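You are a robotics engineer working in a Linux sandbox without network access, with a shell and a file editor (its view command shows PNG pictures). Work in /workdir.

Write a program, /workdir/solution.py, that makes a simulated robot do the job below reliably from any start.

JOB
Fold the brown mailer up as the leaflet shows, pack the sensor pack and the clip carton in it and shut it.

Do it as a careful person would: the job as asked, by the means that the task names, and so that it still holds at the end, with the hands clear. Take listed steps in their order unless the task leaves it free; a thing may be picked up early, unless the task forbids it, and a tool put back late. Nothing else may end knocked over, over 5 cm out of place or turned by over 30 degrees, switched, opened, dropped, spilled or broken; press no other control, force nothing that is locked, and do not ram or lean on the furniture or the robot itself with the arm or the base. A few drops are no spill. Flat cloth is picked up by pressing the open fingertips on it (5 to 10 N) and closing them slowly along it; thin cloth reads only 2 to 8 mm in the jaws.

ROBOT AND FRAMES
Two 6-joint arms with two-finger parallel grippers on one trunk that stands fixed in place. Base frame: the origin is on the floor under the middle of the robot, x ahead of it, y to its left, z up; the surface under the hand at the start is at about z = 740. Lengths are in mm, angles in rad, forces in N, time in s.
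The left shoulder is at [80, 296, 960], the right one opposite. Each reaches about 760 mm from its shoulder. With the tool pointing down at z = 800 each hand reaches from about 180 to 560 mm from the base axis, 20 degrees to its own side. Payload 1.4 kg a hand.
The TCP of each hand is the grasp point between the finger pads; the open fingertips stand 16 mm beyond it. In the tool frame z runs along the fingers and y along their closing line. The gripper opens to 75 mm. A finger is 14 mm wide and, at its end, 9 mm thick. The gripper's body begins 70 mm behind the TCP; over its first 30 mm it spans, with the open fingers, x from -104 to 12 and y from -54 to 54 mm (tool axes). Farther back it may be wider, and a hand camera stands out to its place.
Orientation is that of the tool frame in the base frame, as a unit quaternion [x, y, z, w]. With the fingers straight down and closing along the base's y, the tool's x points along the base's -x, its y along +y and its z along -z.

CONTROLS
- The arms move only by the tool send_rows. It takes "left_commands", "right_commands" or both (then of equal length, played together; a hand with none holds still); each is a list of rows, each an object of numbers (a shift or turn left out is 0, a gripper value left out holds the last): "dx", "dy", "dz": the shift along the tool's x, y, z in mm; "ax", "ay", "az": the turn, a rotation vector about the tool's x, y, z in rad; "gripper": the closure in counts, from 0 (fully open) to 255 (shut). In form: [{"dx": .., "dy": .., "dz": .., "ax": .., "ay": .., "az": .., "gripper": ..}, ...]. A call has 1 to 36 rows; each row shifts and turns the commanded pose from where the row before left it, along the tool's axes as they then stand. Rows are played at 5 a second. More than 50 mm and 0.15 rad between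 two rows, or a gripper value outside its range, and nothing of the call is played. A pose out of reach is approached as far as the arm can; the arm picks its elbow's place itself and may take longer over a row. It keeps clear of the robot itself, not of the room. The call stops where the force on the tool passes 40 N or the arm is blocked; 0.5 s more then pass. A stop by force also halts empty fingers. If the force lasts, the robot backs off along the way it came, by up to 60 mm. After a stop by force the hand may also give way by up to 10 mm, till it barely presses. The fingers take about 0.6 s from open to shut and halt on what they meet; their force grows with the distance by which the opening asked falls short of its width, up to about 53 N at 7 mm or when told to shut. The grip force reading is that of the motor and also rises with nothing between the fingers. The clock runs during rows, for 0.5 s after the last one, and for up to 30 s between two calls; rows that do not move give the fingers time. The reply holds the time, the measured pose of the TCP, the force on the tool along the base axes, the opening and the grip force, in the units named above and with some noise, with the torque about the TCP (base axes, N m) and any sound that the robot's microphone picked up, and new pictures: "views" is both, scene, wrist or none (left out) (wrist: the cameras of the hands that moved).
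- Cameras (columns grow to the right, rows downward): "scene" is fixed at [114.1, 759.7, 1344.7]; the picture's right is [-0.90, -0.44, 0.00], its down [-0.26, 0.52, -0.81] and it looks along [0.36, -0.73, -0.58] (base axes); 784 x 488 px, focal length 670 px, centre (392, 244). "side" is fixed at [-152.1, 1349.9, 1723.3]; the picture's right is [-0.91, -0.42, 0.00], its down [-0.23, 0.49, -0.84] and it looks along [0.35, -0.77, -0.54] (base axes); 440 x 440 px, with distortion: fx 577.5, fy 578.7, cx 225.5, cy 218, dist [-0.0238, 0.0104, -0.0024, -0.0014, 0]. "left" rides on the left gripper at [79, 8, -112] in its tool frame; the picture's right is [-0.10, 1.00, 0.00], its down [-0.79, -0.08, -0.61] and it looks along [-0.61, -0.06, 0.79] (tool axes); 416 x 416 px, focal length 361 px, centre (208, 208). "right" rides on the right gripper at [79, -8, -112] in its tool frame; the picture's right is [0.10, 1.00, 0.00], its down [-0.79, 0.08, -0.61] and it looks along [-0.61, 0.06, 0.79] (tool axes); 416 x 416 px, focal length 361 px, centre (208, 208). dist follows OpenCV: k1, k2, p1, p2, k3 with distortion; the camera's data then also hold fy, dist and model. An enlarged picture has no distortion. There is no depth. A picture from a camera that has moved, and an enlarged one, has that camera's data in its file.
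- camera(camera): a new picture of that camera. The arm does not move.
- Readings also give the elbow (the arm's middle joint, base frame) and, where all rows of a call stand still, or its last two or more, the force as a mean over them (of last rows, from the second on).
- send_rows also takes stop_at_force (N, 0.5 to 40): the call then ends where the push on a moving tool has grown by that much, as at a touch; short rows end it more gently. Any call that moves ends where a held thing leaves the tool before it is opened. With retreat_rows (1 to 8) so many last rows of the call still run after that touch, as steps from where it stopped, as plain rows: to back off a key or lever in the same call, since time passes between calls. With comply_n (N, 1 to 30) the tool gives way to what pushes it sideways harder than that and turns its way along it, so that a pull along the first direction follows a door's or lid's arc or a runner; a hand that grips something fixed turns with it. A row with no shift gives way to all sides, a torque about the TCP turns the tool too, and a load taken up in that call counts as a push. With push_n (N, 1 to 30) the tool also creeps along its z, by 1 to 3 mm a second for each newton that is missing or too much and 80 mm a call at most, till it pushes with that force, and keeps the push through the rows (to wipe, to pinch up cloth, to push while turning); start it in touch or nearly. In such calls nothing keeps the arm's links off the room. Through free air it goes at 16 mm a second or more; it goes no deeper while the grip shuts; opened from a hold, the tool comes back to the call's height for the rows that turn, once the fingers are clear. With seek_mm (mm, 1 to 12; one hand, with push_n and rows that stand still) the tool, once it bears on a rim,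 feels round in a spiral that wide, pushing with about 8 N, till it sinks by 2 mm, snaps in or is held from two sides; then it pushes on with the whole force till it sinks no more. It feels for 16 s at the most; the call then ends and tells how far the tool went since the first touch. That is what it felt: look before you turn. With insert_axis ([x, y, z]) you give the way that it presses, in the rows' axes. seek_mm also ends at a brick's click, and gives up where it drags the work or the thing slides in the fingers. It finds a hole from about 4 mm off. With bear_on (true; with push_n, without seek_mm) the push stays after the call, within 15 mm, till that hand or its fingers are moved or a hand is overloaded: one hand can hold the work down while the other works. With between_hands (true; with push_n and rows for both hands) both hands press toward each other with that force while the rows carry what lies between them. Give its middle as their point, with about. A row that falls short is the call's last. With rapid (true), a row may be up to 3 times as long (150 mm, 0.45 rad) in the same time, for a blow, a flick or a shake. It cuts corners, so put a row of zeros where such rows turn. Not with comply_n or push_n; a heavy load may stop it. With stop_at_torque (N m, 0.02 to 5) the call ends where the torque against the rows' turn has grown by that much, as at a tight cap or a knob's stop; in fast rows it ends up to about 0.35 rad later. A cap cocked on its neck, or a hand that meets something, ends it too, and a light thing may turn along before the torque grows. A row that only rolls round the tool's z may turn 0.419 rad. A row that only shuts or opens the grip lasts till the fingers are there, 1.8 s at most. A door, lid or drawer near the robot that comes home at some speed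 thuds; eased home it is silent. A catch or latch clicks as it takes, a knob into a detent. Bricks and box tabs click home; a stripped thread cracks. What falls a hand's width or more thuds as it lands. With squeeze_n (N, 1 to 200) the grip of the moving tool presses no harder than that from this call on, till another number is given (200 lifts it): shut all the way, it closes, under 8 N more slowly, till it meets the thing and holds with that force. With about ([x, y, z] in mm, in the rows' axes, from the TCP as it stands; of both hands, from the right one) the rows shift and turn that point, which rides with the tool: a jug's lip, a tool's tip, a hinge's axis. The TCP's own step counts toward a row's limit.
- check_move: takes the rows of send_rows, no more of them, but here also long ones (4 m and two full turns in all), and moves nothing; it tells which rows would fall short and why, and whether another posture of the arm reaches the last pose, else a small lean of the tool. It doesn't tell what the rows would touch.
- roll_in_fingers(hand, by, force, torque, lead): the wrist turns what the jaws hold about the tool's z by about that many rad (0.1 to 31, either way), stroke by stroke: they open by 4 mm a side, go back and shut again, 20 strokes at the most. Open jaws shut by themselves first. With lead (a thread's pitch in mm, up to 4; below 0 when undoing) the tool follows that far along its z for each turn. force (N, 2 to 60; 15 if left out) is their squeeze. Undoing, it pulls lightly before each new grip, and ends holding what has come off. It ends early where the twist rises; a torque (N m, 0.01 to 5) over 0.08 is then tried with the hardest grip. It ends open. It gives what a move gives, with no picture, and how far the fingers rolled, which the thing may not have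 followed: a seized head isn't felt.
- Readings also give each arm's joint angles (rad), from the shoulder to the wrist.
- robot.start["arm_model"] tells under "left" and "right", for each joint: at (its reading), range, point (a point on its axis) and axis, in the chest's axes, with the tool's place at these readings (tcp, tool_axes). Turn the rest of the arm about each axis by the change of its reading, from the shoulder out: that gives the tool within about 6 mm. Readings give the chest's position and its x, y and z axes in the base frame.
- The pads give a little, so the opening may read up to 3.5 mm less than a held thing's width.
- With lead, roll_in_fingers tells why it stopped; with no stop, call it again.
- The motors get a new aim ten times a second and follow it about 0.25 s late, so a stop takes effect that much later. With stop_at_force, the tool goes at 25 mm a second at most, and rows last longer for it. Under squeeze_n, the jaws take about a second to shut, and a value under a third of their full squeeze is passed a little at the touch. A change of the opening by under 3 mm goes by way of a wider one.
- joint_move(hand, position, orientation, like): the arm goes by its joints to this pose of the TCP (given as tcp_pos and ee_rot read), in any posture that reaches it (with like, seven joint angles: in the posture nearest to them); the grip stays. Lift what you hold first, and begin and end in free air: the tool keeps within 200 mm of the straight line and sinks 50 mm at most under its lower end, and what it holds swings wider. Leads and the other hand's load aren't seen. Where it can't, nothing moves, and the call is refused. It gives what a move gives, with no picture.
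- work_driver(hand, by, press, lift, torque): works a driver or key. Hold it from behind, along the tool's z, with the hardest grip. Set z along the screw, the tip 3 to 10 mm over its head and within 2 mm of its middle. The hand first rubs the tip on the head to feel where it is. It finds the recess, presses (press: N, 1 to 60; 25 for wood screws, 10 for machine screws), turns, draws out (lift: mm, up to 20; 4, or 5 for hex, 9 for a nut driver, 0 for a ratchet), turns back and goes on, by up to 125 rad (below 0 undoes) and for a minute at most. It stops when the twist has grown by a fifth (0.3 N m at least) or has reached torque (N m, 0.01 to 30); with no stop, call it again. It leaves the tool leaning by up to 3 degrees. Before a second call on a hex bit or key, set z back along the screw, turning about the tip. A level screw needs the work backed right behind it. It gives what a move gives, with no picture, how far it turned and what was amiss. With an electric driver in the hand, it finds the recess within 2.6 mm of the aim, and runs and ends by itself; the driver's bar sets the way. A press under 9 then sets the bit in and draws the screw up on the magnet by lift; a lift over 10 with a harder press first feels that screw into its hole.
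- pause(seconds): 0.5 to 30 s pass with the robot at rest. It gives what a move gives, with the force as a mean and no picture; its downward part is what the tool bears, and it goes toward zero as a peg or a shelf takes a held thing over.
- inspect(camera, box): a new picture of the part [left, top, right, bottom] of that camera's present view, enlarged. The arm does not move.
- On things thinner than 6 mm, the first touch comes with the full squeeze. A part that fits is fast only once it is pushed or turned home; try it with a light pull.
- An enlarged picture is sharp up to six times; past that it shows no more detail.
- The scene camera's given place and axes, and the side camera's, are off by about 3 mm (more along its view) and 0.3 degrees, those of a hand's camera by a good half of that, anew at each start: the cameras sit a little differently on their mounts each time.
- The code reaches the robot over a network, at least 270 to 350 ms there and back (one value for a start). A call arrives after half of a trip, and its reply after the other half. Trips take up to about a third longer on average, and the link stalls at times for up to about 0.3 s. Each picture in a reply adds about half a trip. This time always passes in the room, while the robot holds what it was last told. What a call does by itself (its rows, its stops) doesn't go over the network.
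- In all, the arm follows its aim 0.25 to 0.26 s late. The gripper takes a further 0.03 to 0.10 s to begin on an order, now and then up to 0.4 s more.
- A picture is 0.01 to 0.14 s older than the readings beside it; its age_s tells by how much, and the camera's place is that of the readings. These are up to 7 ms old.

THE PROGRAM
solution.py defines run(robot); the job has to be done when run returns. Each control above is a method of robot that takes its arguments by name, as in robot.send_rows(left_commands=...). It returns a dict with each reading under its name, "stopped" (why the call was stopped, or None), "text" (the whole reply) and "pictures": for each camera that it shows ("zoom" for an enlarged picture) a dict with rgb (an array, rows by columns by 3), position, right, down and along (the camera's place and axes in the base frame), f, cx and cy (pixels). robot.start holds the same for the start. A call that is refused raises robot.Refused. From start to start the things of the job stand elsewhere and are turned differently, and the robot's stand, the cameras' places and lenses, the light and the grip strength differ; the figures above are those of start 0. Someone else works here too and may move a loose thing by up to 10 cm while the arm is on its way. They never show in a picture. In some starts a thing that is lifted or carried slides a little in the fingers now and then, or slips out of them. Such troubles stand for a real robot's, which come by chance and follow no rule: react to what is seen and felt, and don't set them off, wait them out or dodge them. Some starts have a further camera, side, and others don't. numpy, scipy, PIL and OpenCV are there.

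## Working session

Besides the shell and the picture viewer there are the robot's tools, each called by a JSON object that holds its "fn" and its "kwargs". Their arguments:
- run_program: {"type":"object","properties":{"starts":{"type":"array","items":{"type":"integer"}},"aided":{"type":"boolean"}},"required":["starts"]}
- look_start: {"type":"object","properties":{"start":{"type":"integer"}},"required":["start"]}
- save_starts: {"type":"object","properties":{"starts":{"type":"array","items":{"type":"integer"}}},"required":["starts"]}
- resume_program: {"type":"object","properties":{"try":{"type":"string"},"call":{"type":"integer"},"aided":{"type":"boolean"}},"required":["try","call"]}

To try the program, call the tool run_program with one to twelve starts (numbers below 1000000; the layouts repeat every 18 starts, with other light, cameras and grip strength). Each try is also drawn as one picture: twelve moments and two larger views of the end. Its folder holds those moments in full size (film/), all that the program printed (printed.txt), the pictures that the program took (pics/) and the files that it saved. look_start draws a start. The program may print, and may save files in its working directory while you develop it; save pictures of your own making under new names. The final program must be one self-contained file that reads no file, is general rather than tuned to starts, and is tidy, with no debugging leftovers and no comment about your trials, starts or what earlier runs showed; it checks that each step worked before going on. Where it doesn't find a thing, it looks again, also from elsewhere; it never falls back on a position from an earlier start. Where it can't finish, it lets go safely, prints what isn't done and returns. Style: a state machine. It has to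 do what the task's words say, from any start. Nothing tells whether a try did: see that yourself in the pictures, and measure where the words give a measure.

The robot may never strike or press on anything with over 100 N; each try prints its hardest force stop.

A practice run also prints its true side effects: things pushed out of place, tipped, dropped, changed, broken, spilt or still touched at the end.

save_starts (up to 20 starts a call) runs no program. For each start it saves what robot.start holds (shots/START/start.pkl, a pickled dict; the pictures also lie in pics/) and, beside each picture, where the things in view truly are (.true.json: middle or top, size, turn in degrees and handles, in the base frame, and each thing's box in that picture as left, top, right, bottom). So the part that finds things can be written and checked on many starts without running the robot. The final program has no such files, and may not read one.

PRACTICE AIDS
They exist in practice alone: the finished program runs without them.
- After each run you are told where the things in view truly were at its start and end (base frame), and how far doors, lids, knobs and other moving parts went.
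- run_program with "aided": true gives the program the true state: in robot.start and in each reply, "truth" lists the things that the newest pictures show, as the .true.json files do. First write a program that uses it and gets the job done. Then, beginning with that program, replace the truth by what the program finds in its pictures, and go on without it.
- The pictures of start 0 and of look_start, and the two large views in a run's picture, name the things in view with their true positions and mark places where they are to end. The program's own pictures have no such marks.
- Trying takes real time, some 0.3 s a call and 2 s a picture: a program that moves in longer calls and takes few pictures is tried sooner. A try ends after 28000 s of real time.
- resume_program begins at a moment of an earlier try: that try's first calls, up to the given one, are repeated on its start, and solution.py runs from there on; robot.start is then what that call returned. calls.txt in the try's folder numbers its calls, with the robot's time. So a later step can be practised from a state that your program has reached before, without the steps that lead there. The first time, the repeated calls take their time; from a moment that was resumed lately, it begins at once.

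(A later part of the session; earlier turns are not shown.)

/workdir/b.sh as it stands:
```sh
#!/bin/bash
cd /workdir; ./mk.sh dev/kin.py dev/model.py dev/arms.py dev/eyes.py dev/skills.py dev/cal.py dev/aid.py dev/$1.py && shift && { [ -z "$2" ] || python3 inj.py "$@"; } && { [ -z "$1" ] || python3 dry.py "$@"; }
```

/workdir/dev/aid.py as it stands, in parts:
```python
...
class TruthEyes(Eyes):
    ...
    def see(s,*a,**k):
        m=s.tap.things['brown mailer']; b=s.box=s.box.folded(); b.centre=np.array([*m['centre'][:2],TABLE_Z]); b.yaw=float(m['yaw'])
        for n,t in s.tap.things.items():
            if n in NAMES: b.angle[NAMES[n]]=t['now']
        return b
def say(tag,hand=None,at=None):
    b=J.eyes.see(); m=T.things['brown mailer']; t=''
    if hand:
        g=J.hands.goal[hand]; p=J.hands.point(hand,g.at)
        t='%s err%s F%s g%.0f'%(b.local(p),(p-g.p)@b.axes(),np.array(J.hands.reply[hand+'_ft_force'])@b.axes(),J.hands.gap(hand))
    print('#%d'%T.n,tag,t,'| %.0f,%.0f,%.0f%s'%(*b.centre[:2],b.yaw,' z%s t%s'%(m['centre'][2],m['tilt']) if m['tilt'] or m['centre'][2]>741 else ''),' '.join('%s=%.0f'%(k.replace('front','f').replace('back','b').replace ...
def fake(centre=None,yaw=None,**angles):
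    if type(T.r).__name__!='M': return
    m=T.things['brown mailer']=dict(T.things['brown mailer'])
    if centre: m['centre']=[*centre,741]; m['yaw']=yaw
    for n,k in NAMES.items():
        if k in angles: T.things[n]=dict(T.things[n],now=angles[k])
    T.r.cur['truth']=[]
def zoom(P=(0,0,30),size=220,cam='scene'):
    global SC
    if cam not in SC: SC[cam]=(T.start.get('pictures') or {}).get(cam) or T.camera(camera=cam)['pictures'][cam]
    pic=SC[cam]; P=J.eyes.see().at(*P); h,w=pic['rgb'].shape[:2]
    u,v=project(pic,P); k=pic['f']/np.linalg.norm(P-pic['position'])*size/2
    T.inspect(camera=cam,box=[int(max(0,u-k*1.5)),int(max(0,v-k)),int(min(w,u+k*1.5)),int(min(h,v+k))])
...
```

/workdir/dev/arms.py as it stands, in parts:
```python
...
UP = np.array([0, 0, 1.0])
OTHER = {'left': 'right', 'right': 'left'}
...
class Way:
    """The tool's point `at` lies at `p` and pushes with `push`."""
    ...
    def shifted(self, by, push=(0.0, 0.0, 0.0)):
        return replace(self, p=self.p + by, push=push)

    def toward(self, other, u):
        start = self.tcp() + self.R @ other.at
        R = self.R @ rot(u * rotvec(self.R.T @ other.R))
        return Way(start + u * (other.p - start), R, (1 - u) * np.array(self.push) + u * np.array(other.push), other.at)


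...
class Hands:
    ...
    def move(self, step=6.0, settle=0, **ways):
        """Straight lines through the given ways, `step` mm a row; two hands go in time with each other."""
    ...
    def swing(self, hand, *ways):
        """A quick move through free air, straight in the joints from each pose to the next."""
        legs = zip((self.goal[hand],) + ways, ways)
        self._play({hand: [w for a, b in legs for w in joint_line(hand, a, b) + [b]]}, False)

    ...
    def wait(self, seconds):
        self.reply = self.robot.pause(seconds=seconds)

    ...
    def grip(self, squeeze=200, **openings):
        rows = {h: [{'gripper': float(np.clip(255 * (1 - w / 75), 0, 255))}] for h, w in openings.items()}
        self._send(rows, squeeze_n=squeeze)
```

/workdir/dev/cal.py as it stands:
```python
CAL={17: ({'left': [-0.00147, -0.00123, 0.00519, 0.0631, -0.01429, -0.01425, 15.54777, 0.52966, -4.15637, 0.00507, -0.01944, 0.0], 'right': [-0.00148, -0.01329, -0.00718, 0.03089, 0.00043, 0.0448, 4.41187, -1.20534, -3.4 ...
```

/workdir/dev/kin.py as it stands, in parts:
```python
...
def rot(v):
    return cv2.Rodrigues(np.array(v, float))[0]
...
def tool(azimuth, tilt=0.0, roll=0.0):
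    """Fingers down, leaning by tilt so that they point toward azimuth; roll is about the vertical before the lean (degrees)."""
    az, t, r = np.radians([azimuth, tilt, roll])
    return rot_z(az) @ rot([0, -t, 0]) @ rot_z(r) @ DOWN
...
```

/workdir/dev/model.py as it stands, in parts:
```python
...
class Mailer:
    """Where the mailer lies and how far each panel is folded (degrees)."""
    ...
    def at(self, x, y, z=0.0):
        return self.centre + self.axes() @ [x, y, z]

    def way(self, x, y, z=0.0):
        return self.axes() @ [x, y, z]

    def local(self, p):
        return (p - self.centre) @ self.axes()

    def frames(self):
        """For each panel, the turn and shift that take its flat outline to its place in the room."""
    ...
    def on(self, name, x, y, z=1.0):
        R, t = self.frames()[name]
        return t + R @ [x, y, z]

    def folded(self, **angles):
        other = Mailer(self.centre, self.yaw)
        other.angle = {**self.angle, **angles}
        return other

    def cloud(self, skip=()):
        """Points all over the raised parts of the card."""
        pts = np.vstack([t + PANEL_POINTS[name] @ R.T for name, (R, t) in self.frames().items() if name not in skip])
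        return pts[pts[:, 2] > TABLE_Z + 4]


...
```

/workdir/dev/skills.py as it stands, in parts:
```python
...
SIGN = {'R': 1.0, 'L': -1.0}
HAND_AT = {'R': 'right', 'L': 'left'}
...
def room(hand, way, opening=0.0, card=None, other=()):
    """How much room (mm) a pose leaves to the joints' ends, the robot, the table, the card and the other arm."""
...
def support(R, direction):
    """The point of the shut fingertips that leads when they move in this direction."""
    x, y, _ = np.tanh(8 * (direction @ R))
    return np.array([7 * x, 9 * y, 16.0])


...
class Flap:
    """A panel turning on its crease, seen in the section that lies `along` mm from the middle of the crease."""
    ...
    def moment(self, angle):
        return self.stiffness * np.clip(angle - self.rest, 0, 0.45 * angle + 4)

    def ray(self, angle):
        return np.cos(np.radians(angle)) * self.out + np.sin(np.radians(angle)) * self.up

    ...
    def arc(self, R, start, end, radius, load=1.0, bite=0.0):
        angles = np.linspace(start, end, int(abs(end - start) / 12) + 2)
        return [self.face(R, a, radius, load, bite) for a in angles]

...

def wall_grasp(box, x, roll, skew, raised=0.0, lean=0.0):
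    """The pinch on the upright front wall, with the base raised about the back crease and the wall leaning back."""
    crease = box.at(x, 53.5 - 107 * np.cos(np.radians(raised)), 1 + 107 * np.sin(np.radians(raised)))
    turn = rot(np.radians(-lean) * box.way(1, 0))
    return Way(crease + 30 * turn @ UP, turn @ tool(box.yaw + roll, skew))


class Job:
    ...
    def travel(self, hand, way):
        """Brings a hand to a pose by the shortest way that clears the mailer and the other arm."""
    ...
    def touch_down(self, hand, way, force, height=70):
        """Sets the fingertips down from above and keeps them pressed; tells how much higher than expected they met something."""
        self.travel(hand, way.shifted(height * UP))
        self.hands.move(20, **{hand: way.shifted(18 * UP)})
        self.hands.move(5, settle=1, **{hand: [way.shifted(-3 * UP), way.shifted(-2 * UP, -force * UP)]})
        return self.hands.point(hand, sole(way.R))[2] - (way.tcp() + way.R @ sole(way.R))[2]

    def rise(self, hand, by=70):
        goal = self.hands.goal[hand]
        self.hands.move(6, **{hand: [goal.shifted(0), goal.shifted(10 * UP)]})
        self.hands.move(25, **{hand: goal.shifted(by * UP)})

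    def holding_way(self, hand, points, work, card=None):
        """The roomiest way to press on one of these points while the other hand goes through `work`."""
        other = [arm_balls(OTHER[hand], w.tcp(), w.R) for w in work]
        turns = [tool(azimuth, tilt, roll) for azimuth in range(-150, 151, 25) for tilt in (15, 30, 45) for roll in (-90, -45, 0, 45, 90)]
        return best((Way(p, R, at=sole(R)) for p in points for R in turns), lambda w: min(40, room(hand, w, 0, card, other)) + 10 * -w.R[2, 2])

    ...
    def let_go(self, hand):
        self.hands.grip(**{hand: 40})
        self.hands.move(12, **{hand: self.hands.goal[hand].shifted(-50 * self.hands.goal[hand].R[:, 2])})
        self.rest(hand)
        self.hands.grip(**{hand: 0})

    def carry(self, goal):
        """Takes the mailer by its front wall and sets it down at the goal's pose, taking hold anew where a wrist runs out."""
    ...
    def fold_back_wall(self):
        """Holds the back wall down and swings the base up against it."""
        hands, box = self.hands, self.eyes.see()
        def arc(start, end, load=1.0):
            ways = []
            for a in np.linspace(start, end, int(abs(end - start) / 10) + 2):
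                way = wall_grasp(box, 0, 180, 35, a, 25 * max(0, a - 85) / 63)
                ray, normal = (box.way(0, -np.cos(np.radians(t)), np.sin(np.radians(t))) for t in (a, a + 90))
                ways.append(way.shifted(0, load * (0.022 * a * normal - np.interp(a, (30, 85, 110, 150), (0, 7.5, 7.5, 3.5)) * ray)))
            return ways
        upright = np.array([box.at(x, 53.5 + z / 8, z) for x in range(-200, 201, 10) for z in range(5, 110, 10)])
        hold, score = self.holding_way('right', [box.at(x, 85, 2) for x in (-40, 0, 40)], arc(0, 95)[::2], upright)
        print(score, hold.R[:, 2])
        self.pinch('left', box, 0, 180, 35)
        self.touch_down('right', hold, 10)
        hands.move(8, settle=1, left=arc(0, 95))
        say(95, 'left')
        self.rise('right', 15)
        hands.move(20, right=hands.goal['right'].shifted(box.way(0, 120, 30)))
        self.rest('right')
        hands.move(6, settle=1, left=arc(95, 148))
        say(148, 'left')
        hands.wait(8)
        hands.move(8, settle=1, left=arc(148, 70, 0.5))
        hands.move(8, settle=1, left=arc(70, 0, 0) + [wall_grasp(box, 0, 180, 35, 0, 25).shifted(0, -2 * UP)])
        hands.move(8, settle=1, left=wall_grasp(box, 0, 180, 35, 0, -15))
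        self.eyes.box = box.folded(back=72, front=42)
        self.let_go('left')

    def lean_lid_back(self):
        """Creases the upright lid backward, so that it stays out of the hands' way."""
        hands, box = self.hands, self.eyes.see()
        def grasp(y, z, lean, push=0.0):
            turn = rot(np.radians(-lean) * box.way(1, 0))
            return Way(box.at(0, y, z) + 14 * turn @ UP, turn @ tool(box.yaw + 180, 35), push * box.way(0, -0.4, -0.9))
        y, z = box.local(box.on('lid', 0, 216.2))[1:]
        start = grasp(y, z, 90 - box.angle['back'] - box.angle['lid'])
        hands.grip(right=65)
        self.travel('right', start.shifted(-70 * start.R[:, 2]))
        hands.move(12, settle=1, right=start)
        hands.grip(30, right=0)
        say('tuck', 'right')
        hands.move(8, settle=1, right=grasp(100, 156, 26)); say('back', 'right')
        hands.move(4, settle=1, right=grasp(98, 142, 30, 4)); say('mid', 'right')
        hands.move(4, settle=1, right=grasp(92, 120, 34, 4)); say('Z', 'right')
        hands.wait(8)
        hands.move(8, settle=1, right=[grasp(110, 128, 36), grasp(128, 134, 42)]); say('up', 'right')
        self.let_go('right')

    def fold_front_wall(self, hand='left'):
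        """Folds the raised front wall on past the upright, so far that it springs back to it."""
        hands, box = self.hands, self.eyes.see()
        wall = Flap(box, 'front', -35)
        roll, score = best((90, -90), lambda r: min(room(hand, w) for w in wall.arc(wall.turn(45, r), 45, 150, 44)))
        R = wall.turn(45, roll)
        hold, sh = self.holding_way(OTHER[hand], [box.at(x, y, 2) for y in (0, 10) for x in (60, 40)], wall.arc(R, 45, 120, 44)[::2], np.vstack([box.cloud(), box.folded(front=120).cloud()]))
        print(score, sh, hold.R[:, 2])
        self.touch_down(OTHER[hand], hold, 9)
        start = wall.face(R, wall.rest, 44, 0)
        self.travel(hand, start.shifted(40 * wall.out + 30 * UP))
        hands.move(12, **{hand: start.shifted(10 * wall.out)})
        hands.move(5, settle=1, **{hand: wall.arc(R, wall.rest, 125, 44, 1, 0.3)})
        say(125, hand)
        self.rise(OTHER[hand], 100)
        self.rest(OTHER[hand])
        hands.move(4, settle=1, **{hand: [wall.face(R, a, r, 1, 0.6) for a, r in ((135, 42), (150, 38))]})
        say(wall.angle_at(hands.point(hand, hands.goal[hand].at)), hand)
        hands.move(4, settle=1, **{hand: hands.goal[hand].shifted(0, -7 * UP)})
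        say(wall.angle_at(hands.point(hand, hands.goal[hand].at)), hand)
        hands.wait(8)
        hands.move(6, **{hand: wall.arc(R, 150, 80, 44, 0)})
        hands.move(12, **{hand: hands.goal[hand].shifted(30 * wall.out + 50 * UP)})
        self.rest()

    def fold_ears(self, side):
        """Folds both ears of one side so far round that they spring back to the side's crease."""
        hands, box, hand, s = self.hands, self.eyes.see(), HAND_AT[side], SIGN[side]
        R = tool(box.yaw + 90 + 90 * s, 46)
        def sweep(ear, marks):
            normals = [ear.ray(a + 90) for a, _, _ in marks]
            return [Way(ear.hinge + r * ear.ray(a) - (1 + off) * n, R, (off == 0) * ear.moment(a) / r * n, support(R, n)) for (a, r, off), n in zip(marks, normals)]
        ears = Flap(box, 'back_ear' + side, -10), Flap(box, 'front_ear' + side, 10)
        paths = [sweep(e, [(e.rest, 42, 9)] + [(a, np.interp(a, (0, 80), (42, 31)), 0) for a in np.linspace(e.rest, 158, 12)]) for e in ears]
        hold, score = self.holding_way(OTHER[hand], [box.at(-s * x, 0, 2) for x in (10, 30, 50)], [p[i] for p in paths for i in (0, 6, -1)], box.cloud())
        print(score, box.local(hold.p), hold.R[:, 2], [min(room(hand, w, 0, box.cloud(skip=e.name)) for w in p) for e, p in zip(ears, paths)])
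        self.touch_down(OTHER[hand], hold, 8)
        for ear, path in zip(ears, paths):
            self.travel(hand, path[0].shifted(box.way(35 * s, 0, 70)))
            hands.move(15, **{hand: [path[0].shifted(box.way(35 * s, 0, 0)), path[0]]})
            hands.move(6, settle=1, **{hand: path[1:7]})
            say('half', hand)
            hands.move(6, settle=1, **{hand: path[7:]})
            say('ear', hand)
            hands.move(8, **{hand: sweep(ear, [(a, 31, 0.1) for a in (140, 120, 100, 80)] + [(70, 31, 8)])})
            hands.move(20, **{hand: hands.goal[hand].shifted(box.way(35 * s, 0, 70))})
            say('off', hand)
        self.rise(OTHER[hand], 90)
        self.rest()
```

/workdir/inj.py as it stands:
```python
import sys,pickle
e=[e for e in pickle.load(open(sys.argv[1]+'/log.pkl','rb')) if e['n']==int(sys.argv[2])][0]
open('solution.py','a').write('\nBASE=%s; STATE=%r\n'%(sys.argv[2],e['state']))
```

{"fn": "resume_program", "kwargs": {"try": "runs/037_start17", "call": 120, "aided": true}}

```text
start 17: the program ran to its end; ended at 443 s after 40 calls; force stops 0; side effects: none; picture: runs/038_start17/film.png
truly, at the start (base frame, mm): brown mailer middle [387.0, 68.0, 741.0], turned -149.0 degrees; sensor pack middle [382.0, 270.0, 748.0], turned -12.0 degrees; brown mailer inside top [389.0, 65.0, 742.0], turned -149.0 degrees; clip carton middle [284.0, -147.0, 748.0], turned -23.0 degrees; brown mailer front wall middle [344.0, 138.0, 741.0], turned to 0.0 degrees (shut 90.0, open 0.0); brown mailer right inner wall middle [236.0, -24.0, 741.0], turned to 0.0 degrees (shut 90.0, open 0.0); brown mailer right wall top middle [262.0, -8.0, 741.0], turned to 0.0 degrees (shut 90.0, open 0.0); brown mailer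 right front ear middle [254.0, 82.0, 741.0], turned to -0.0 degrees (shut 90.0, open 0.0); brown mailer right back ear middle [338.0, -56.0, 741.0], turned to 0.0 degrees (shut 90.0, open 0.0); brown mailer right outer wall middle [289.0, 8.0, 741.0], turned to -0.0 degrees (shut 90.0, open 0.0); brown mailer left front ear middle [436.0, 193.0, 741.0], turned to -0.0 degrees (shut 90.0, open 0.0); brown mailer right lid wing middle [389.0, -125.0, 741.0], turned to 0.0 degrees (shut 90.0, open 0.0); brown mailer back wall middle [430.0, -2.0, 741.0], turned to -0.0 degrees (shut 90.0, open 0.0); brown mailer left outer wall middle [485.0, 128.0, 741.0], turned to -0.0 degrees (shut 90.0, open 0.0); brown mailer lid middle [472.0, -72.0, 741.0], turned to -0.0 degrees (shut 90.0, open 0.0); brown mailer left wall top middle [512.0, 144.0, 741.0], turned to 0.0 degrees (shut 90.0, open 0.0)
truly, at the end (base frame, mm): brown mailer middle [441.0, 3.0, 741.0], turned -86.0 degrees; sensor pack middle [310.0, 270.0, 748.0], turned -12.0 degrees; brown mailer inside top [445.0, 3.0, 742.0], turned -86.0 degrees; clip carton middle [237.0, -150.0, 748.0], turned -6.0 degrees; brown mailer left inner wall middle [429.0, 179.0, 742.0], turned to 0.1 degrees (shut 90.0, open 0.0); brown mailer right inner wall middle [452.0, -174.0, 743.0], turned to 0.1 degrees (shut 90.0, open 0.0); brown mailer left front ear middle [377.0, 106.0, 768.0], turned to 1.2 degrees (shut 90.0, open 0.0); brown mailer right front ear middle [391.0, -108.0, 768.0], turned to 0.6 degrees (shut 90.0, open 0.0); brown mailer left wall top middle [431.0, 149.0, 741.0], turned to 1.2 degrees (shut 90.0, open 0.0); brown mailer right wall top middle [450.0, -143.0, 742.0], turned to 1.1 degrees (shut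 90.0, open 0.0); brown mailer left outer wall middle [433.0, 117.0, 741.0], turned to -0.0 degrees (shut 90.0, open 0.0); brown mailer right outer wall middle [448.0, -112.0, 741.0], turned to 0.6 degrees (shut 90.0, open 0.0); brown mailer left back ear middle [479.0, 90.0, 776.0], turned to 87.4 degrees (shut 90.0, open 0.0); brown mailer right back ear middle [490.0, -79.0, 776.0], turned to 85.6 degrees (shut 90.0, open 0.0); brown mailer left lid wing middle [563.0, 110.0, 810.0], turned to 0.2 degrees (shut 90.0, open 0.0); brown mailer front wall middle [383.0, -1.0, 769.0], turned to 81.6 degrees (shut 90.0, open 0.0)
truly, parts that move: brown mailer front wall turns from 90 (shut) to 0 (open) degrees: 0 at the start, -37 to 142.7 on the way, 81.6 at the end; brown mailer right inner wall turns from 90 (shut) to 0 (open) degrees: 0 at the start, 0 to 0.1 on the way, 0.1 at the end; brown mailer right wall top turns from 90 (shut) to 0 (open) degrees: 0 at the start, 0 to 1.6 on the way, 1.1 at the end; brown mailer right front ear turns from 90 (shut) to 0 (open) degrees: -0 at the start, -10.5 to 14 on the way, 0.6 at the end; brown mailer right back ear turns from 90 (shut) to 0 (open) degrees: 0 at the start, -3.5 to 163.7 on the way, 85.6 at the end; brown mailer right outer wall turns from 90 (shut) to 0 (open) degrees: -0 at the start, -3 to 1.1 on the way, 0.6 at the end; brown mailer left front ear turns from 90 (shut) to 0 (open) degrees: -0 at the start, -10.5 to 14.6 on the way, 1.2 at the end; brown mailer right lid wing turns from 90 (shut) to 0 (open) degrees: 0 at the start, 0 to 0.5 on the way, 0.4 at the end
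#120 start  | 424,3,-91 f=82 b=69 lid=-38 tuck=6 feR=-10 feL=-7
49.65925826289068 [-50.   0.   2.] [ 0.2 -0.1 -1. ] [np.float64(20.852429249805482), np.float64(58.928634910061646)]
#126 half [95.1 27.5 34.4] err[ 0.9 -4.5  5. ] F[1.1 0.  0.7] g0 | 424,3,-91 f=82 b=69 lid=-45 tuck=6 feR=-10 beR=84 feL=-7
#127 ear [58.  54.7 25.1] err[3.1 6.3 1.9] F[ 2.3 -2.   1.8] g0 | 424,3,-91 f=82 b=63 lid=-45 tuck=6 feR=-10 beR=164 feL=-7
#129 off [140.2  32.3  91.7] err[ 2.9 -3.6 -6.2] F[ 0.1 -0.5 -1.5] g0 | 424,3,-91 f=82 b=63 lid=-45 tuck=6 feR=-10 beR=86 feL=-7
#132 half [112.9 -43.2  19.2] err[ 15.6 -16.4  -5. ] F[ 4.2 -4.8  1.1] g0 | 424,3,-91 z742.0 t0 f=104 b=63 lid=-45 tuck=6 feR=14 beR=86 oR=-2 tR=2 feL=-7
#133 ear [ 66.3 -73.   15.6] err[ 11.4 -28.1  -6.1] F[ 0.9 -0.5  1. ] g0 | 425,3,-91 z742.0 t0 f=110 b=63 lid=-45 tuck=6 feR=9 beR=86 oR=-2 feL=-7
#135 off [132.9 -65.4  91.8] err[ 2.7 -3.1 -1.8] F[-0.5  1.3 -0.9] g0 | 437,3,-83 f=82 b=64 lid=-45 tuck=6 feR=2 beR=86 feL=-7
48.66025403784439 [30. -0.  2.] [ 0.3  0.4 -0.9] [np.float64(30.425130672478737), np.float64(58.98399447065776)]
#145 half [-99.4  30.2  33.8] err[-5.1 -4.4  2.5] F[-2.1 -0.4  0.8] g0 | 437,3,-83 f=82 b=89 lid=-46 tuck=6 feR=2 beR=86 feL=-7 beL=60
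#146 ear [-63.3  56.2  23.7] err[-8.4  5.7  0.2] F[-1.6 -0.8  0.6] g0 | 437,3,-83 f=82 b=64 lid=-46 tuck=6 feR=2 beR=86 feL=-7 beL=167
#148 off [-143.2   36.1   95.3] err[-5.9 -2.3 -4.2] F[ 1.1  0.4 -0.8] g0 | 437,3,-83 f=82 b=64 lid=-46 tuck=6 feR=2 beR=86 feL=-7 beL=87
#151 half [-110.   -45.8   17.4] err[-13.5 -19.1  -6.7] F[-2.6 -2.7  0.6] g0 | 437,3,-83 z742.0 t0 f=102 b=64 lid=-46 tuck=6 feR=2 beR=86 feL=15 beL=87 oL=-2
#152 ear [-89.9 -68.6  11.8] err[-35.  -24.7  -9.8] F[-10.6  -2.    6.3] g0 | 437,3,-83 z742.0 t1 f=111 b=64 lid=-46 tuck=6 beR=86 feL=14 beL=87 oL=-4
#154 off [-139.7  -44.4   92.6] err[-3.8 -2.7 -1. ] F[ 0.2 -1.9 -0.9] g0 | 441,3,-86 f=82 b=64 lid=-46 tuck=6 beR=86 beL=87
#158 end  | 441,3,-86 f=82 b=64 lid=-46 tuck=6 beR=86 beL=87
```

```bash
cd /workdir
python3 - <<'E'
s=open('dev/skills.py').read()
a=s.index("    def lean_lid_back"); b=s.index("    def fold_front_wall")
s=s[:a]+'''    def lean_lid_back(self):
        """Creases the lid backward, out of the hands' way, and with it pushes the back wall far past the upright."""
        hands, box = self.hands, self.eyes.see()
        def grasp(back, lid, moments=(0, 0)):
            shape = box.folded(back=back, lid=lid)
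            turn, crease = rot(np.radians(-min(42, 90 - back - lid)) * box.way(1, 0)), shape.on('lid', 0, 216.2)
            push = linkage_push(crease, [shape.on('back', 0, y) for y in (53.5, 111.4)], moments, box.way(1, 0))
            return Way(crease + 14 * turn @ UP, turn @ tool(box.yaw + 180, 35), push)
        def through(*marks):
            marks = np.array(marks, float)
            return [grasp(m[0], m[1], m[2:]) for a, b in zip(marks, marks[1:]) for m in np.linspace(a, b, 4)[1:]]
        start, rest = grasp(box.angle['back'], box.angle['lid']), box.angle['back']
        fold = through((rest, 0, 0, 0), (rest - 16, -13, -40, -25), (rest + 5, -45, 20, -55), (115, -72, 100, -80), (140, -80, 150, -85), (158, -84, 260, -90))
        hold, score = self.holding_way('left', [box.at(x, -32, 2) for x in (-50, 0, 50)], fold[::2], np.vstack([box.cloud(), box.folded(back=158, lid=-84).cloud()]))
        print(score, hold.R[:, 2], min(room('right', w) for w in fold))
        self.touch_down('left', hold, 10)
        hands.grip(right=55)
        self.travel('right', start.shifted(-70 * start.R[:, 2]))
        hands.move(12, settle=1, right=start)
        hands.grip(30, right=0)
        say('tuck', 'right')
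        for i in (0, 3, 6, 9, 12):
            hands.move(5, settle=1, right=fold[i:i + 3]); say(i, 'right')
        hands.wait(8)
        hands.move(8, settle=1, right=through((158, -84, 100, -50), (120, -70, 50, -40), (86, -44, 0, 0))); say('up', 'right')
        self.eyes.box = box.folded(back=85, lid=-44)
        self.let_go('right')
        self.rise('left')
        self.rest()

'''+s[b:]
s=s.replace('''def wall_grasp(''','''def linkage_push(point, creases, moments, axis):
    """The force at a point that gives these moments (N mm) at two parallel creases."""
    levers = np.cross(axis, point - np.array(creases))
    return levers.T @ np.linalg.solve(levers @ levers.T + 40 * np.eye(2), moments)


def wall_grasp(''')
s=s.replace("        hands.wait(8)\n        hands.move(8, settle=1, left=arc(148","        hands.wait(3)\n        hands.move(8, settle=1, left=arc(148")
open('dev/skills.py','w').write(s)
E
cat > dev/x9.py <<'E'
START=17
def exp():
    say('start'); J.lean_lid_back(); fake(back=85,lid=-44); say('lid')
    J.fold_front_wall(); fake(front=88); say('end')
    J.carry(Mailer((420,0),-90)); fake((420,0),-90); say('A')
E
./b.sh x9 runs/037_start17 72
```

```text
37.17506659605984 [ 0.3 -0.4 -0.9] 73.2734245321635
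76.03857414231334 35.12626568424255 [ 0.3  0.  -1. ]
('left', -40, 180, -15) 10.501559195496789
('left', -40, 0, 0) 11.833333333333334
```

{"fn": "resume_program", "kwargs": {"try": "runs/037_start17", "call": 72, "aided": true}}

```text
start 17: the program ran to its end; ended at 358 s after 56 calls; force stops 0; side effects: none; picture: runs/039_start17/film.png
truly, at the start (base frame, mm): brown mailer middle [387.0, 68.0, 741.0], turned -149.0 degrees; sensor pack middle [382.0, 270.0, 748.0], turned -12.0 degrees; brown mailer inside top [389.0, 65.0, 742.0], turned -149.0 degrees; clip carton middle [284.0, -147.0, 748.0], turned -23.0 degrees; brown mailer front wall middle [344.0, 138.0, 741.0], turned to 0.0 degrees (shut 90.0, open 0.0); brown mailer right inner wall middle [236.0, -24.0, 741.0], turned to 0.0 degrees (shut 90.0, open 0.0); brown mailer right wall top middle [262.0, -8.0, 741.0], turned to 0.0 degrees (shut 90.0, open 0.0); brown mailer right front ear middle [254.0, 82.0, 741.0], turned to -0.0 degrees (shut 90.0, open 0.0); brown mailer right back ear middle [338.0, -56.0, 741.0], turned to 0.0 degrees (shut 90.0, open 0.0); brown mailer right outer wall middle [289.0, 8.0, 741.0], turned to -0.0 degrees (shut 90.0, open 0.0); brown mailer left front ear middle [436.0, 193.0, 741.0], turned to -0.0 degrees (shut 90.0, open 0.0); brown mailer right lid wing middle [389.0, -125.0, 741.0], turned to 0.0 degrees (shut 90.0, open 0.0); brown mailer back wall middle [430.0, -2.0, 741.0], turned to -0.0 degrees (shut 90.0, open 0.0); brown mailer left outer wall middle [485.0, 128.0, 741.0], turned to -0.0 degrees (shut 90.0, open 0.0); brown mailer lid middle [472.0, -72.0, 741.0], turned to -0.0 degrees (shut 90.0, open 0.0);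 brown mailer left wall top middle [512.0, 144.0, 741.0], turned to 0.0 degrees (shut 90.0, open 0.0)
truly, at the end (base frame, mm): brown mailer middle [425.0, -2.0, 741.0], turned -90.0 degrees; sensor pack middle [310.0, 270.0, 748.0], turned -12.0 degrees; brown mailer inside top [429.0, -2.0, 742.0], turned -90.0 degrees; clip carton middle [237.0, -150.0, 748.0], turned -6.0 degrees; brown mailer right inner wall middle [424.0, -179.0, 741.0], turned to -0.0 degrees (shut 90.0, open 0.0); brown mailer left inner wall middle [425.0, 176.0, 741.0], turned to -0.2 degrees (shut 90.0, open 0.0); brown mailer right front ear middle [365.0, -108.0, 768.0], turned to -10.3 degrees (shut 90.0, open 0.0); brown mailer left front ear middle [367.0, 105.0, 768.0], turned to -7.0 degrees (shut 90.0, open 0.0); brown mailer right wall top middle [424.0, -148.0, 741.0], turned to -0.0 degrees (shut 90.0, open 0.0); brown mailer left wall top middle [425.0, 145.0, 741.0], turned to -0.1 degrees (shut 90.0, open 0.0); brown mailer right outer wall middle [424.0, -117.0, 741.0], turned to 0.1 degrees (shut 90.0, open 0.0); brown mailer left outer wall middle [425.0, 113.0, 741.0], turned to 0.2 degrees (shut 90.0, open 0.0); brown mailer right back ear middle [489.0, -108.0, 766.0], turned to -13.7 degrees (shut 90.0, open 0.0); brown mailer left back ear middle [492.0, 104.0, 766.0], turned to -18.7 degrees (shut 90.0, open 0.0); brown mailer right lid wing middle [534.0, -101.0, 829.0], turned to 0.4 degrees (shut 90.0, open 0.0); brown mailer left lid wing middle [535.0, 97.0, 829.0], turned to 0.2 degrees (shut 90.0, open 0.0)
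truly, parts that move: brown mailer front wall turns from 90 (shut) to 0 (open) degrees: 0 at the start, -37 to 147.3 on the way, 86.4 at the end; brown mailer right inner wall turns from 90 (shut) to 0 (open) degrees: 0 at the start, 0 to 0 on the way, -0 at the end; brown mailer right wall top turns from 90 (shut) to 0 (open) degrees: 0 at the start, 0 to 0 on the way, -0 at the end; brown mailer right front ear turns from 90 (shut) to 0 (open) degrees: -0 at the start, -16.6 to -0 on the way, -10.3 at the end; brown mailer right back ear turns from 90 (shut) to 0 (open) degrees: 0 at the start, -36.4 to 0.2 on the way, -13.7 at the end; brown mailer right outer wall turns from 90 (shut) to 0 (open) degrees: -0 at the start, -3 to 0.7 on the way, 0.1 at the end; brown mailer left front ear turns from 90 (shut) to 0 (open) degrees: -0 at the start, -16.6 to -0 on the way, -7 at the end; brown mailer right lid wing turns from 90 (shut) to 0 (open) degrees: 0 at the start, 0 to 0.5 on the way, 0.4 at the end
#72 start  | 384,135,-178 z743.0 t2 f=41 b=71 feR=-9 feL=-9
37.71917747854294 [ 0.3 -0.4 -0.9] 71.95009274951913
#79 tuck [  1.9 111.8 166.3] err[ 0.9 -0.9 -1.6] F[-0.9  0.1 -0.5] g1 | 383,136,-177 f=41 b=72 feR=-3 feL=-3
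#80 0 [  0.8 177.  126.4] err[ 1.8  2.6 -2.2] F[-0.3 -0.4  0.6] g1 | 383,135,-178 f=41 b=47 tuck=3 feR=-3 feL=-3
#81 3 [  1.1 172.3 129. ] err[2.1 5.2 7.8] F[6.1 8.7 9.8] g1 | 383,135,-178 f=41 b=50 lid=-4 tuck=2 feR=-3 feL=-3
#82 6 [  2.5 112.6 137.3] err[ 1.5 -3.5  2. ] F[1.1 1.4 2.8] g1 | 383,136,-177 f=41 b=114 lid=-69 tuck=2 feR=-3 feL=-3
#83 9 [  2.6  70.2 139.5] err[ 2.4  0.6 -1.6] F[-1.5  0.8  3.2] g1 | 383,136,-177 f=41 b=140 lid=-81 tuck=2 feR=-3 beR=-4 feL=-3 beL=-4
#84 12 [  2.   31.7 143.2] err[ 2.4 -1.9  6.4] F[2.3 3.  7.3] g1 | 383,136,-177 f=41 b=152 lid=-76 feR=-3 beR=-31 feL=-3 beL=-31
#86 up [  1.1 145.4 139.6] err[2.1 0.5 0.3] F[-1.  -0.6 -1.2] g1 | 383,135,-178 f=41 b=85 lid=-41 tuck=4 feR=-3 beR=-18 feL=-3 beL=-18
#93 lid  | 383,135,-178 z742.0 t1 f=41 b=82 lid=-41 feR=-6 beR=-18 feL=-6 beL=-18
76.03857414231334 37.86940105083678 [ 0.3  0.  -1. ]
#99 125 [-32.4 -29.2  37.2] err[ 2.6 -0.2 -0.5] F[-0.1 -1.2  2.3] g0 | 383,135,-178 f=124 b=82 lid=-41 feR=-7 beR=-18 feL=-7 beL=-18
#103 148.28693227868598 [-32.1 -30.5  16.4] err[ 2.9 -9.4 -4.5] F[ 1.  -2.1  5.3] g0 | 383,135,-178 f=145 b=82 lid=-41 feR=-10 beR=-18 feL=-10 beL=-18
#104 150.02948757689933 [-32.3 -30.5  15.4] err[ 2.7 -9.4 -5.5] F[ 0.9 -1.1  6.3] g0 | 383,135,-178 f=147 b=82 lid=-41 feR=-14 beR=-18 feL=-14 beL=-18
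#108 end  | 380,115,177 f=86 b=80 lid=-41 feR=-10 beR=-18 feL=-10 beL=-18
('left', -40, 180, -15) 10.491295144043558
#113 pinched [-35.5 -53.2  34.7] err[ 2.6 -1.8  3.7] F[ 3.  -1.1  0.6] g1 | 382,117,177 z744.0 t3 f=86 b=78 lid=-42 feR=-10 beR=-17 feL=-7 beL=-18
#114 carried [-36.7 -55.4  33.8] err[-1.6 -3.2  2.8] F[-0.2 -0.3 -0.1] g1 | 415,16,-100 z743.0 t2 f=88 b=78 lid=-42 feR=-10 beR=-14 feL=-7 beL=-19
('left', -40, 0, 0) 11.833333333333334
#123 pinched [-44.9 -57.1  33.9] err[-2.3 -1.1  2.9] F[-1.9 -2.9  0.1] g2 | 418,13,-100 z743.0 t2 f=88 b=78 lid=-42 feR=-10 beR=-14 feL=-7 beL=-18
#124 carried [-44.2 -56.8  32.9] err[-2.2  1.7  1.9] F[0.9 0.3 0.7] g2 | 425,-2,-90 z743.0 t1 f=89 b=78 lid=-42 feR=-10 beR=-14 feL=-7 beL=-19
#128 A  | 425,-2,-90 f=86 b=77 lid=-42 feR=-10 beR=-14 feL=-7 beL=-19
```

```bash
cd /workdir && python3 - <<'E'
s=open('dev/skills.py').read()
a=s.index("    def fold_ears")
s=s[:a]+'''    def fold_ears(self, side):
        """Folds both ears of one side so far round that they spring back to the side's crease.

        The other hand presses on the base with open fingers, which also keep the walls from leaning in."""
        hands, box, hand, s = self.hands, self.eyes.see(), HAND_AT[side], SIGN[side]
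        R = tool(box.yaw + 90 + 90 * s, 46)
        def contact(ear, angle, radius, off=0.0):
            normal = ear.ray(angle + 90)
            return Way(ear.hinge + radius * ear.ray(angle) - (1 + off) * normal, R, (not off) * ear.moment(angle) / radius * normal, support(R, normal))
        hold = tool(box.yaw + 90 - 90 * s, 25)
        hands.grip(**{OTHER[hand]: 69})
        self.touch_down(OTHER[hand], Way(box.at(-45 * s, 0, 2), hold, at=(7, 0, 16)), 9)
        for wall, along in (('back', -10), ('front', 10)):
            name = wall + '_ear' + side
            first, ear = (Flap(b, name, along) for b in (box, box.folded(**{wall: 85})))
            start = contact(first, first.rest, 44, 12)
            self.travel(hand, start.shifted(box.way(35 * s, 0, 25)))
            hands.move(15, **{hand: [start.shifted(box.way(30 * s, 0, 0)), start]})
            sweep = [contact(ear, a, np.interp(a, (0, 80), (42, 31))) for a in np.linspace(ear.rest, 158, 13)]
            hands.move(6, settle=1, **{hand: sweep[:7]})
            say('half', hand)
            hands.move(6, settle=1, **{hand: sweep[7:]})
            say('ear', hand)
            hands.move(8, **{hand: [contact(ear, a, 31, 0.1) for a in (140, 120, 100, 80)] + [contact(ear, 70, 31, 8)]})
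            hands.move(20, **{hand: hands.goal[hand].shifted(box.way(45 * s, 0, 45))})
            box = self.eyes.box = box.folded(**{name: 87})
        self.rise(OTHER[hand], 90)
        self.rest()
        hands.grip(**{OTHER[hand]: 0})
'''
s=s.replace("(rest - 16, -13, -40, -25), (rest + 5, -45, 20, -55)","(rest - 8, -10, -30, -25), (rest + 12, -45, 20, -55)")
open('dev/skills.py','w').write(s)
E
./b.sh x8 runs/039_start17 128
```

```text
dry ok
```

{"fn": "resume_program", "kwargs": {"try": "runs/039_start17", "call": 128, "aided": true}}

```text
start 17: the program ran to its end; ended at 483 s after 44 calls; force stops 0; side effects: none; picture: runs/040_start17/film.png
truly, at the start (base frame, mm): brown mailer middle [387.0, 68.0, 741.0], turned -149.0 degrees; sensor pack middle [382.0, 270.0, 748.0], turned -12.0 degrees; brown mailer inside top [389.0, 65.0, 742.0], turned -149.0 degrees; clip carton middle [284.0, -147.0, 748.0], turned -23.0 degrees; brown mailer front wall middle [344.0, 138.0, 741.0], turned to 0.0 degrees (shut 90.0, open 0.0); brown mailer right inner wall middle [236.0, -24.0, 741.0], turned to 0.0 degrees (shut 90.0, open 0.0); brown mailer right wall top middle [262.0, -8.0, 741.0], turned to 0.0 degrees (shut 90.0, open 0.0); brown mailer right front ear middle [254.0, 82.0, 741.0], turned to -0.0 degrees (shut 90.0, open 0.0); brown mailer right back ear middle [338.0, -56.0, 741.0], turned to 0.0 degrees (shut 90.0, open 0.0); brown mailer right outer wall middle [289.0, 8.0, 741.0], turned to -0.0 degrees (shut 90.0, open 0.0); brown mailer left front ear middle [436.0, 193.0, 741.0], turned to -0.0 degrees (shut 90.0, open 0.0); brown mailer right lid wing middle [389.0, -125.0, 741.0], turned to 0.0 degrees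 (shut 90.0, open 0.0); brown mailer back wall middle [430.0, -2.0, 741.0], turned to -0.0 degrees (shut 90.0, open 0.0); brown mailer left outer wall middle [485.0, 128.0, 741.0], turned to -0.0 degrees (shut 90.0, open 0.0); brown mailer lid middle [472.0, -72.0, 741.0], turned to -0.0 degrees (shut 90.0, open 0.0); brown mailer left wall top middle [512.0, 144.0, 741.0], turned to 0.0 degrees (shut 90.0, open 0.0)
truly, at the end (base frame, mm): brown mailer middle [426.0, 0.0, 741.0], turned -91.0 degrees; sensor pack middle [310.0, 270.0, 748.0], turned -12.0 degrees; brown mailer inside top [430.0, 0.0, 742.0], turned -91.0 degrees; clip carton middle [237.0, -150.0, 748.0], turned -6.0 degrees; brown mailer right inner wall middle [424.0, -177.0, 742.0], turned to 0.0 degrees (shut 90.0, open 0.0); brown mailer left inner wall middle [427.0, 177.0, 741.0], turned to -0.0 degrees (shut 90.0, open 0.0); brown mailer right wall top middle [424.0, -146.0, 741.0], turned to 0.0 degrees (shut 90.0, open 0.0); brown mailer left wall top middle [427.0, 146.0, 741.0], turned to 0.0 degrees (shut 90.0, open 0.0); brown mailer left front ear middle [387.0, 86.0, 774.0], turned to 85.1 degrees (shut 90.0, open 0.0); brown mailer right front ear middle [385.0, -84.0, 774.0], turned to 87.0 degrees (shut 90.0, open 0.0); brown mailer right outer wall middle [425.0, -115.0, 741.0], turned to 0.5 degrees (shut 90.0, open 0.0); brown mailer left outer wall middle [427.0, 115.0, 741.0], turned to 0.1 degrees (shut 90.0, open 0.0); brown mailer right back ear middle [471.0, -85.0, 776.0], turned to 86.3 degrees (shut 90.0, open 0.0); brown mailer left back ear middle [473.0, 86.0, 776.0], turned to 82.2 degrees (shut 90.0, open 0.0); brown mailer right lid wing middle [557.0, -100.0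, 810.0], turned to 1.3 degrees (shut 90.0, open 0.0); brown mailer left lid wing middle [559.0, 98.0, 810.0], turned to 1.2 degrees (shut 90.0, open 0.0)
truly, parts that move: brown mailer front wall turns from 90 (shut) to 0 (open) degrees: 0 at the start, 0 to 147.1 on the way, 72.2 at the end; brown mailer right inner wall turns from 90 (shut) to 0 (open) degrees: 0 at the start, 0 to 0 on the way, 0 at the end; brown mailer right wall top turns from 90 (shut) to 0 (open) degrees: 0 at the start, 0 to 0 on the way, 0 at the end; brown mailer right front ear turns from 90 (shut) to 0 (open) degrees: -0 at the start, -16.3 to 166.6 on the way, 87 at the end; brown mailer right back ear turns from 90 (shut) to 0 (open) degrees: 0 at the start, -36.7 to 163.9 on the way, 86.3 at the end; brown mailer right outer wall turns from 90 (shut) to 0 (open) degrees: -0 at the start, -0 to 0.5 on the way, 0.5 at the end; brown mailer left front ear turns from 90 (shut) to 0 (open) degrees: -0 at the start, -16.3 to 162.4 on the way, 85.1 at the end; brown mailer right lid wing turns from 90 (shut) to 0 (open) degrees: 0 at the start, -2.2 to 1.3 on the way, 1.3 at the end
#128 start  | 425,0,-91 f=86 b=77 lid=-42 feR=-10 beR=-14 feL=-7 beL=-19
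#135 half [95.2 22.1 22.2] err[ 0.6 -1.3 -0.4] F[ 1.7  1.8 -0.7] g0 | 425,0,-90 f=83 b=81 lid=-43 feR=-10 beR=86 feL=-7 beL=-19
#136 ear [56.2 47.5 22.5] err[0.5 5.8 1.5] F[ 0.7 -1.   0.2] g0 | 425,0,-90 f=83 b=77 lid=-43 feR=-10 beR=164 feL=-7 beL=-19
#141 half [ 93.3 -28.5  22.6] err[ 0.7 -1.9  0. ] F[ 0.3 -1.6  0.3] g0 | 425,0,-90 f=84 b=77 lid=-43 feR=90 beR=86 feL=-7 beL=-19
#142 ear [ 55.2 -53.6  17.9] err[  1.  -10.   -3.2] F[ 0.1  1.3 -1. ] g0 | 425,0,-90 f=72 b=77 lid=-43 feR=167 beR=86 feL=-7 beL=-19
#156 half [-95.4  20.   30.3] err[ 0.4 -3.6  7.8] F[-1.4  0.2  0.3] g0 | 425,0,-91 f=72 b=80 lid=-43 feR=87 beR=86 feL=-7 beL=81
#157 ear [-56.5  49.1  27.2] err[-0.8  8.4  6.2] F[-0.3 -1.5 -0.1] g0 | 426,0,-91 f=72 b=63 lid=-42 feR=87 beR=86 feL=-7 beL=156
#162 half [-92.8 -27.   24. ] err[-1.   0.5  1.4] F[-0.5 -0.  -0.3] g0 | 426,0,-91 f=83 b=61 lid=-42 feR=87 beR=86 feL=88 beL=82
#163 ear [-56.3 -54.8  20.9] err[ -2.1 -10.2  -0.1] F[-0.9  2.4 -1. ] g0 | 426,0,-91 f=72 b=61 lid=-42 feR=87 beR=86 feL=162 beL=82
#170 end  | 426,0,-91 f=72 b=61 lid=-42 feR=87 beR=86 feL=85 beL=82
```

```bash
cd /workdir && python3 - <<'E'
s=open('dev/skills.py').read()
s+='''
    def right_walls(self, side):
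        """Presses one side's ears down onto the base, which stands the front and back walls upright."""
        hands, hand, s = self.hands, HAND_AT[side], SIGN[side]
        for wall, d in (('back', 1), ('front', -1)):
            box = self.eyes.see()
            def press(angle, force):
                return Way(box.folded(**{wall: angle}).on(wall + '_ear' + side, s * 121, d * 100.5), tool(box.yaw + 90), -force * UP, (-7 * d, 0, 16))
            ways = [press(a, f) for a, f in zip(np.linspace(box.angle[wall], 92, 4), (0, 1.5, 2.5, 4))]
            self.travel(hand, ways[0].shifted(30 * UP))
            hands.move(5, settle=2, **{hand: ways})
            say(wall, hand)
            hands.move(5, **{hand: [press(88, 0), press(82, 0).shifted(12 * UP)]})
            hands.move(15, **{hand: hands.goal[hand].shifted(30 * UP)})
            say('off')

    def raise_side(self, side):
        """Lifts a side panel by friction on its front edge."""
        hands, box, hand, s = self.hands, self.eyes.see(), HAND_AT[side], SIGN[side]
        R, panel = rot(box.way(np.radians(-8), 0)) @ tool(box.yaw + 90 + 90 * s, 18), Flap(box, 'outer' + side)
        def edge(angle, beyond, down, preload):
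            push = box.way(0, preload, -down) + panel.moment(angle) / 50 * panel.ray(angle + 90)
            return Way(panel.hinge + 50 * panel.ray(angle) + box.way(0, -54.3 - beyond, -1), R, push, support(R, box.way(0, 1, -1)))
        hold, score = self.holding_way(OTHER[hand], [box.at(s * x, 0, 2) for x in (5, -15)], [edge(a, 0, 0, 0) for a in (0, 55)] + self.rolling_ways(side, box)[::3], box.cloud())
        print(score, box.local(hold.p), hold.R[:, 2])
        self.touch_down(OTHER[hand], hold, 11)
        level = self.touch_down(hand, edge(0, 12, 0, 0), 3, 50)
        panel.hinge = panel.hinge + level * UP
        hands.move(3, settle=1, **{hand: [edge(0, 0, 3, 3), edge(0, 0, 3, 5.5)]})
        say('edge %.1f' % level, hand)
        hands.move(2, **{hand: [edge(0, 0, 0, 3.5), edge(10, 0, 0, 3)]})
        say('10', hand)
        hands.move(4, settle=1, **{hand: [edge(a, 0, 0, 3) for a in np.linspace(15, 60, 5)]})
        say('pried', hand)
        hands.move(8, **{hand: edge(55, 25, 0, 0)})
        say('off')

    def rolling_ways(self, side, box):
        s = SIGN[side]
        def contact(outer, curl, lean, opening):
            shape = box.folded(**{'outer' + side: outer, 'top' + side: curl / 2, 'inner' + side: curl / 2})
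            R, normal = rot(box.way(0, s * np.radians(lean))) @ tool(box.yaw + 90), shape.frames()['inner' + side][0][:, 2]
            inward = np.sign(box.way(-s, 0) @ R[:, 1])
            creases = [shape.on('outer' + side, s * x, 0) for x in (85.7, 143.8)]
            moments = 1.46 * np.clip(outer - 25, 0, 0.45 * outer + 4), 1.38 * (0.22 * curl + 4)
            if normal @ R[:, 2] < 0:
                point, at = shape.on('inner' + side, s * 205, 0, 0), (0, inward * (opening / 2 + 9), -4)
            else:
                point, at = shape.on('inner' + side, s * 185, 0, 0), (0, inward * (opening / 2 + 4.5) + 4.5 * np.tanh(8 * normal @ R[:, 1]), 16)
            return Way(point, R, linkage_push(point, creases, moments, box.way(0, -s)) * min(1, curl / 30), at)
        first = box.angle['outer' + side]
        marks = [(first, 0, 42, 0), (first + 8, 10, 42, 0), (42, 22, 38, 0), (52, 35, 32, 0), (60, 50, 28, 0),
                 (72, 62, 28, 40), (82, 72, 28, 40), (88, 82, 28, 40), (89, 92, 26, 40), (90, 105, 14, 40), (90, 120, 0, 40)]
        return [contact(*m) for m in marks]

    def roll_side(self, side):
        """Pushes the side panel up and over the ears, and closes the fingers on the double wall."""
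        hands, box, hand, s = self.hands, self.eyes.see(), HAND_AT[side], SIGN[side]
        ways = self.rolling_ways(side, box)
        self.travel(hand, ways[0].shifted(box.way(30 * s, 0, 10)))
        hands.move(10, **{hand: ways[0].shifted(box.way(10 * s, 0, 0))})
        hands.move(5, settle=1, **{hand: ways[:3]}); say(3, hand)
        hands.move(5, settle=1, **{hand: ways[3:5]}); say(5, hand)
        hands.grip(**{hand: 40}); say('open', hand)
        hands.move(5, settle=1, **{hand: ways[5:7]}); say(7, hand)
        hands.move(5, settle=1, **{hand: ways[7:9]}); say(9, hand)
        hands.move(5, settle=1, **{hand: ways[9:]}); say(11, hand)
        zoom((s * 60, 0, 50), 150)
        grasp = Way(box.at(83.3 * s, 0, 34), tool(box.yaw + 90))
        for u, opening in ((0.3, 30), (0.6, 20), (1, 12), (1, 7)):
            hands.grip(20, **{hand: opening})
            hands.move(4, **{hand: hands.goal[hand].shifted(0).toward(grasp, u)}); say(opening, hand)
        hands.move(4, settle=2, **{hand: grasp.shifted(0, -8 * UP)}); say('down', hand)
        zoom((s * 60, 0, 50), 150)
        hands.grip(**{hand: 30}); say('open', hand)
        self.rise(hand)
        self.rise(OTHER[hand], 90)
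        self.rest()
'''
s=s.replace("(not off) * ear.moment(angle) / radius * normal","(not off) * 0.7 * ear.moment(angle) / radius * normal").replace("(('back', -10), ('front', 10))","(('back', -15), ('front', 15))")
open('dev/skills.py','w').write(s)
E
cat > dev/x10.py <<'E'
START=17
def exp():
    say('start'); J.right_walls('R'); fake(back=84,front=86); J.rest()
    J.raise_side('R'); fake(outerR=26)
    J.roll_side('R'); say('end')
E
./b.sh x10 runs/040_start17 170
```

```text
26.797358552794215 [5. 0. 2.] [ 0.3 -0.4 -0.9]
!!gap 18 6 [378.   18.4 720.3] [396.2 -91.1 802.9]
!!gap 19 6 [378.   18.4 720.3] [ 341.2 -102.   791.5]
!!gap 43 5 [423.8 -20.3 865.3] [425.9 -81.  859.6]
```

```bash
cd /workdir && sed -i 's/for x in (5, -15)\], \[edge/for x in (-10, -30)], [edge/' dev/skills.py && ./b.sh x10 runs/040_start17 170
```

```text
27.81038517277478 [-10.   0.   2.] [ 0.3 -0.4 -0.9]
```

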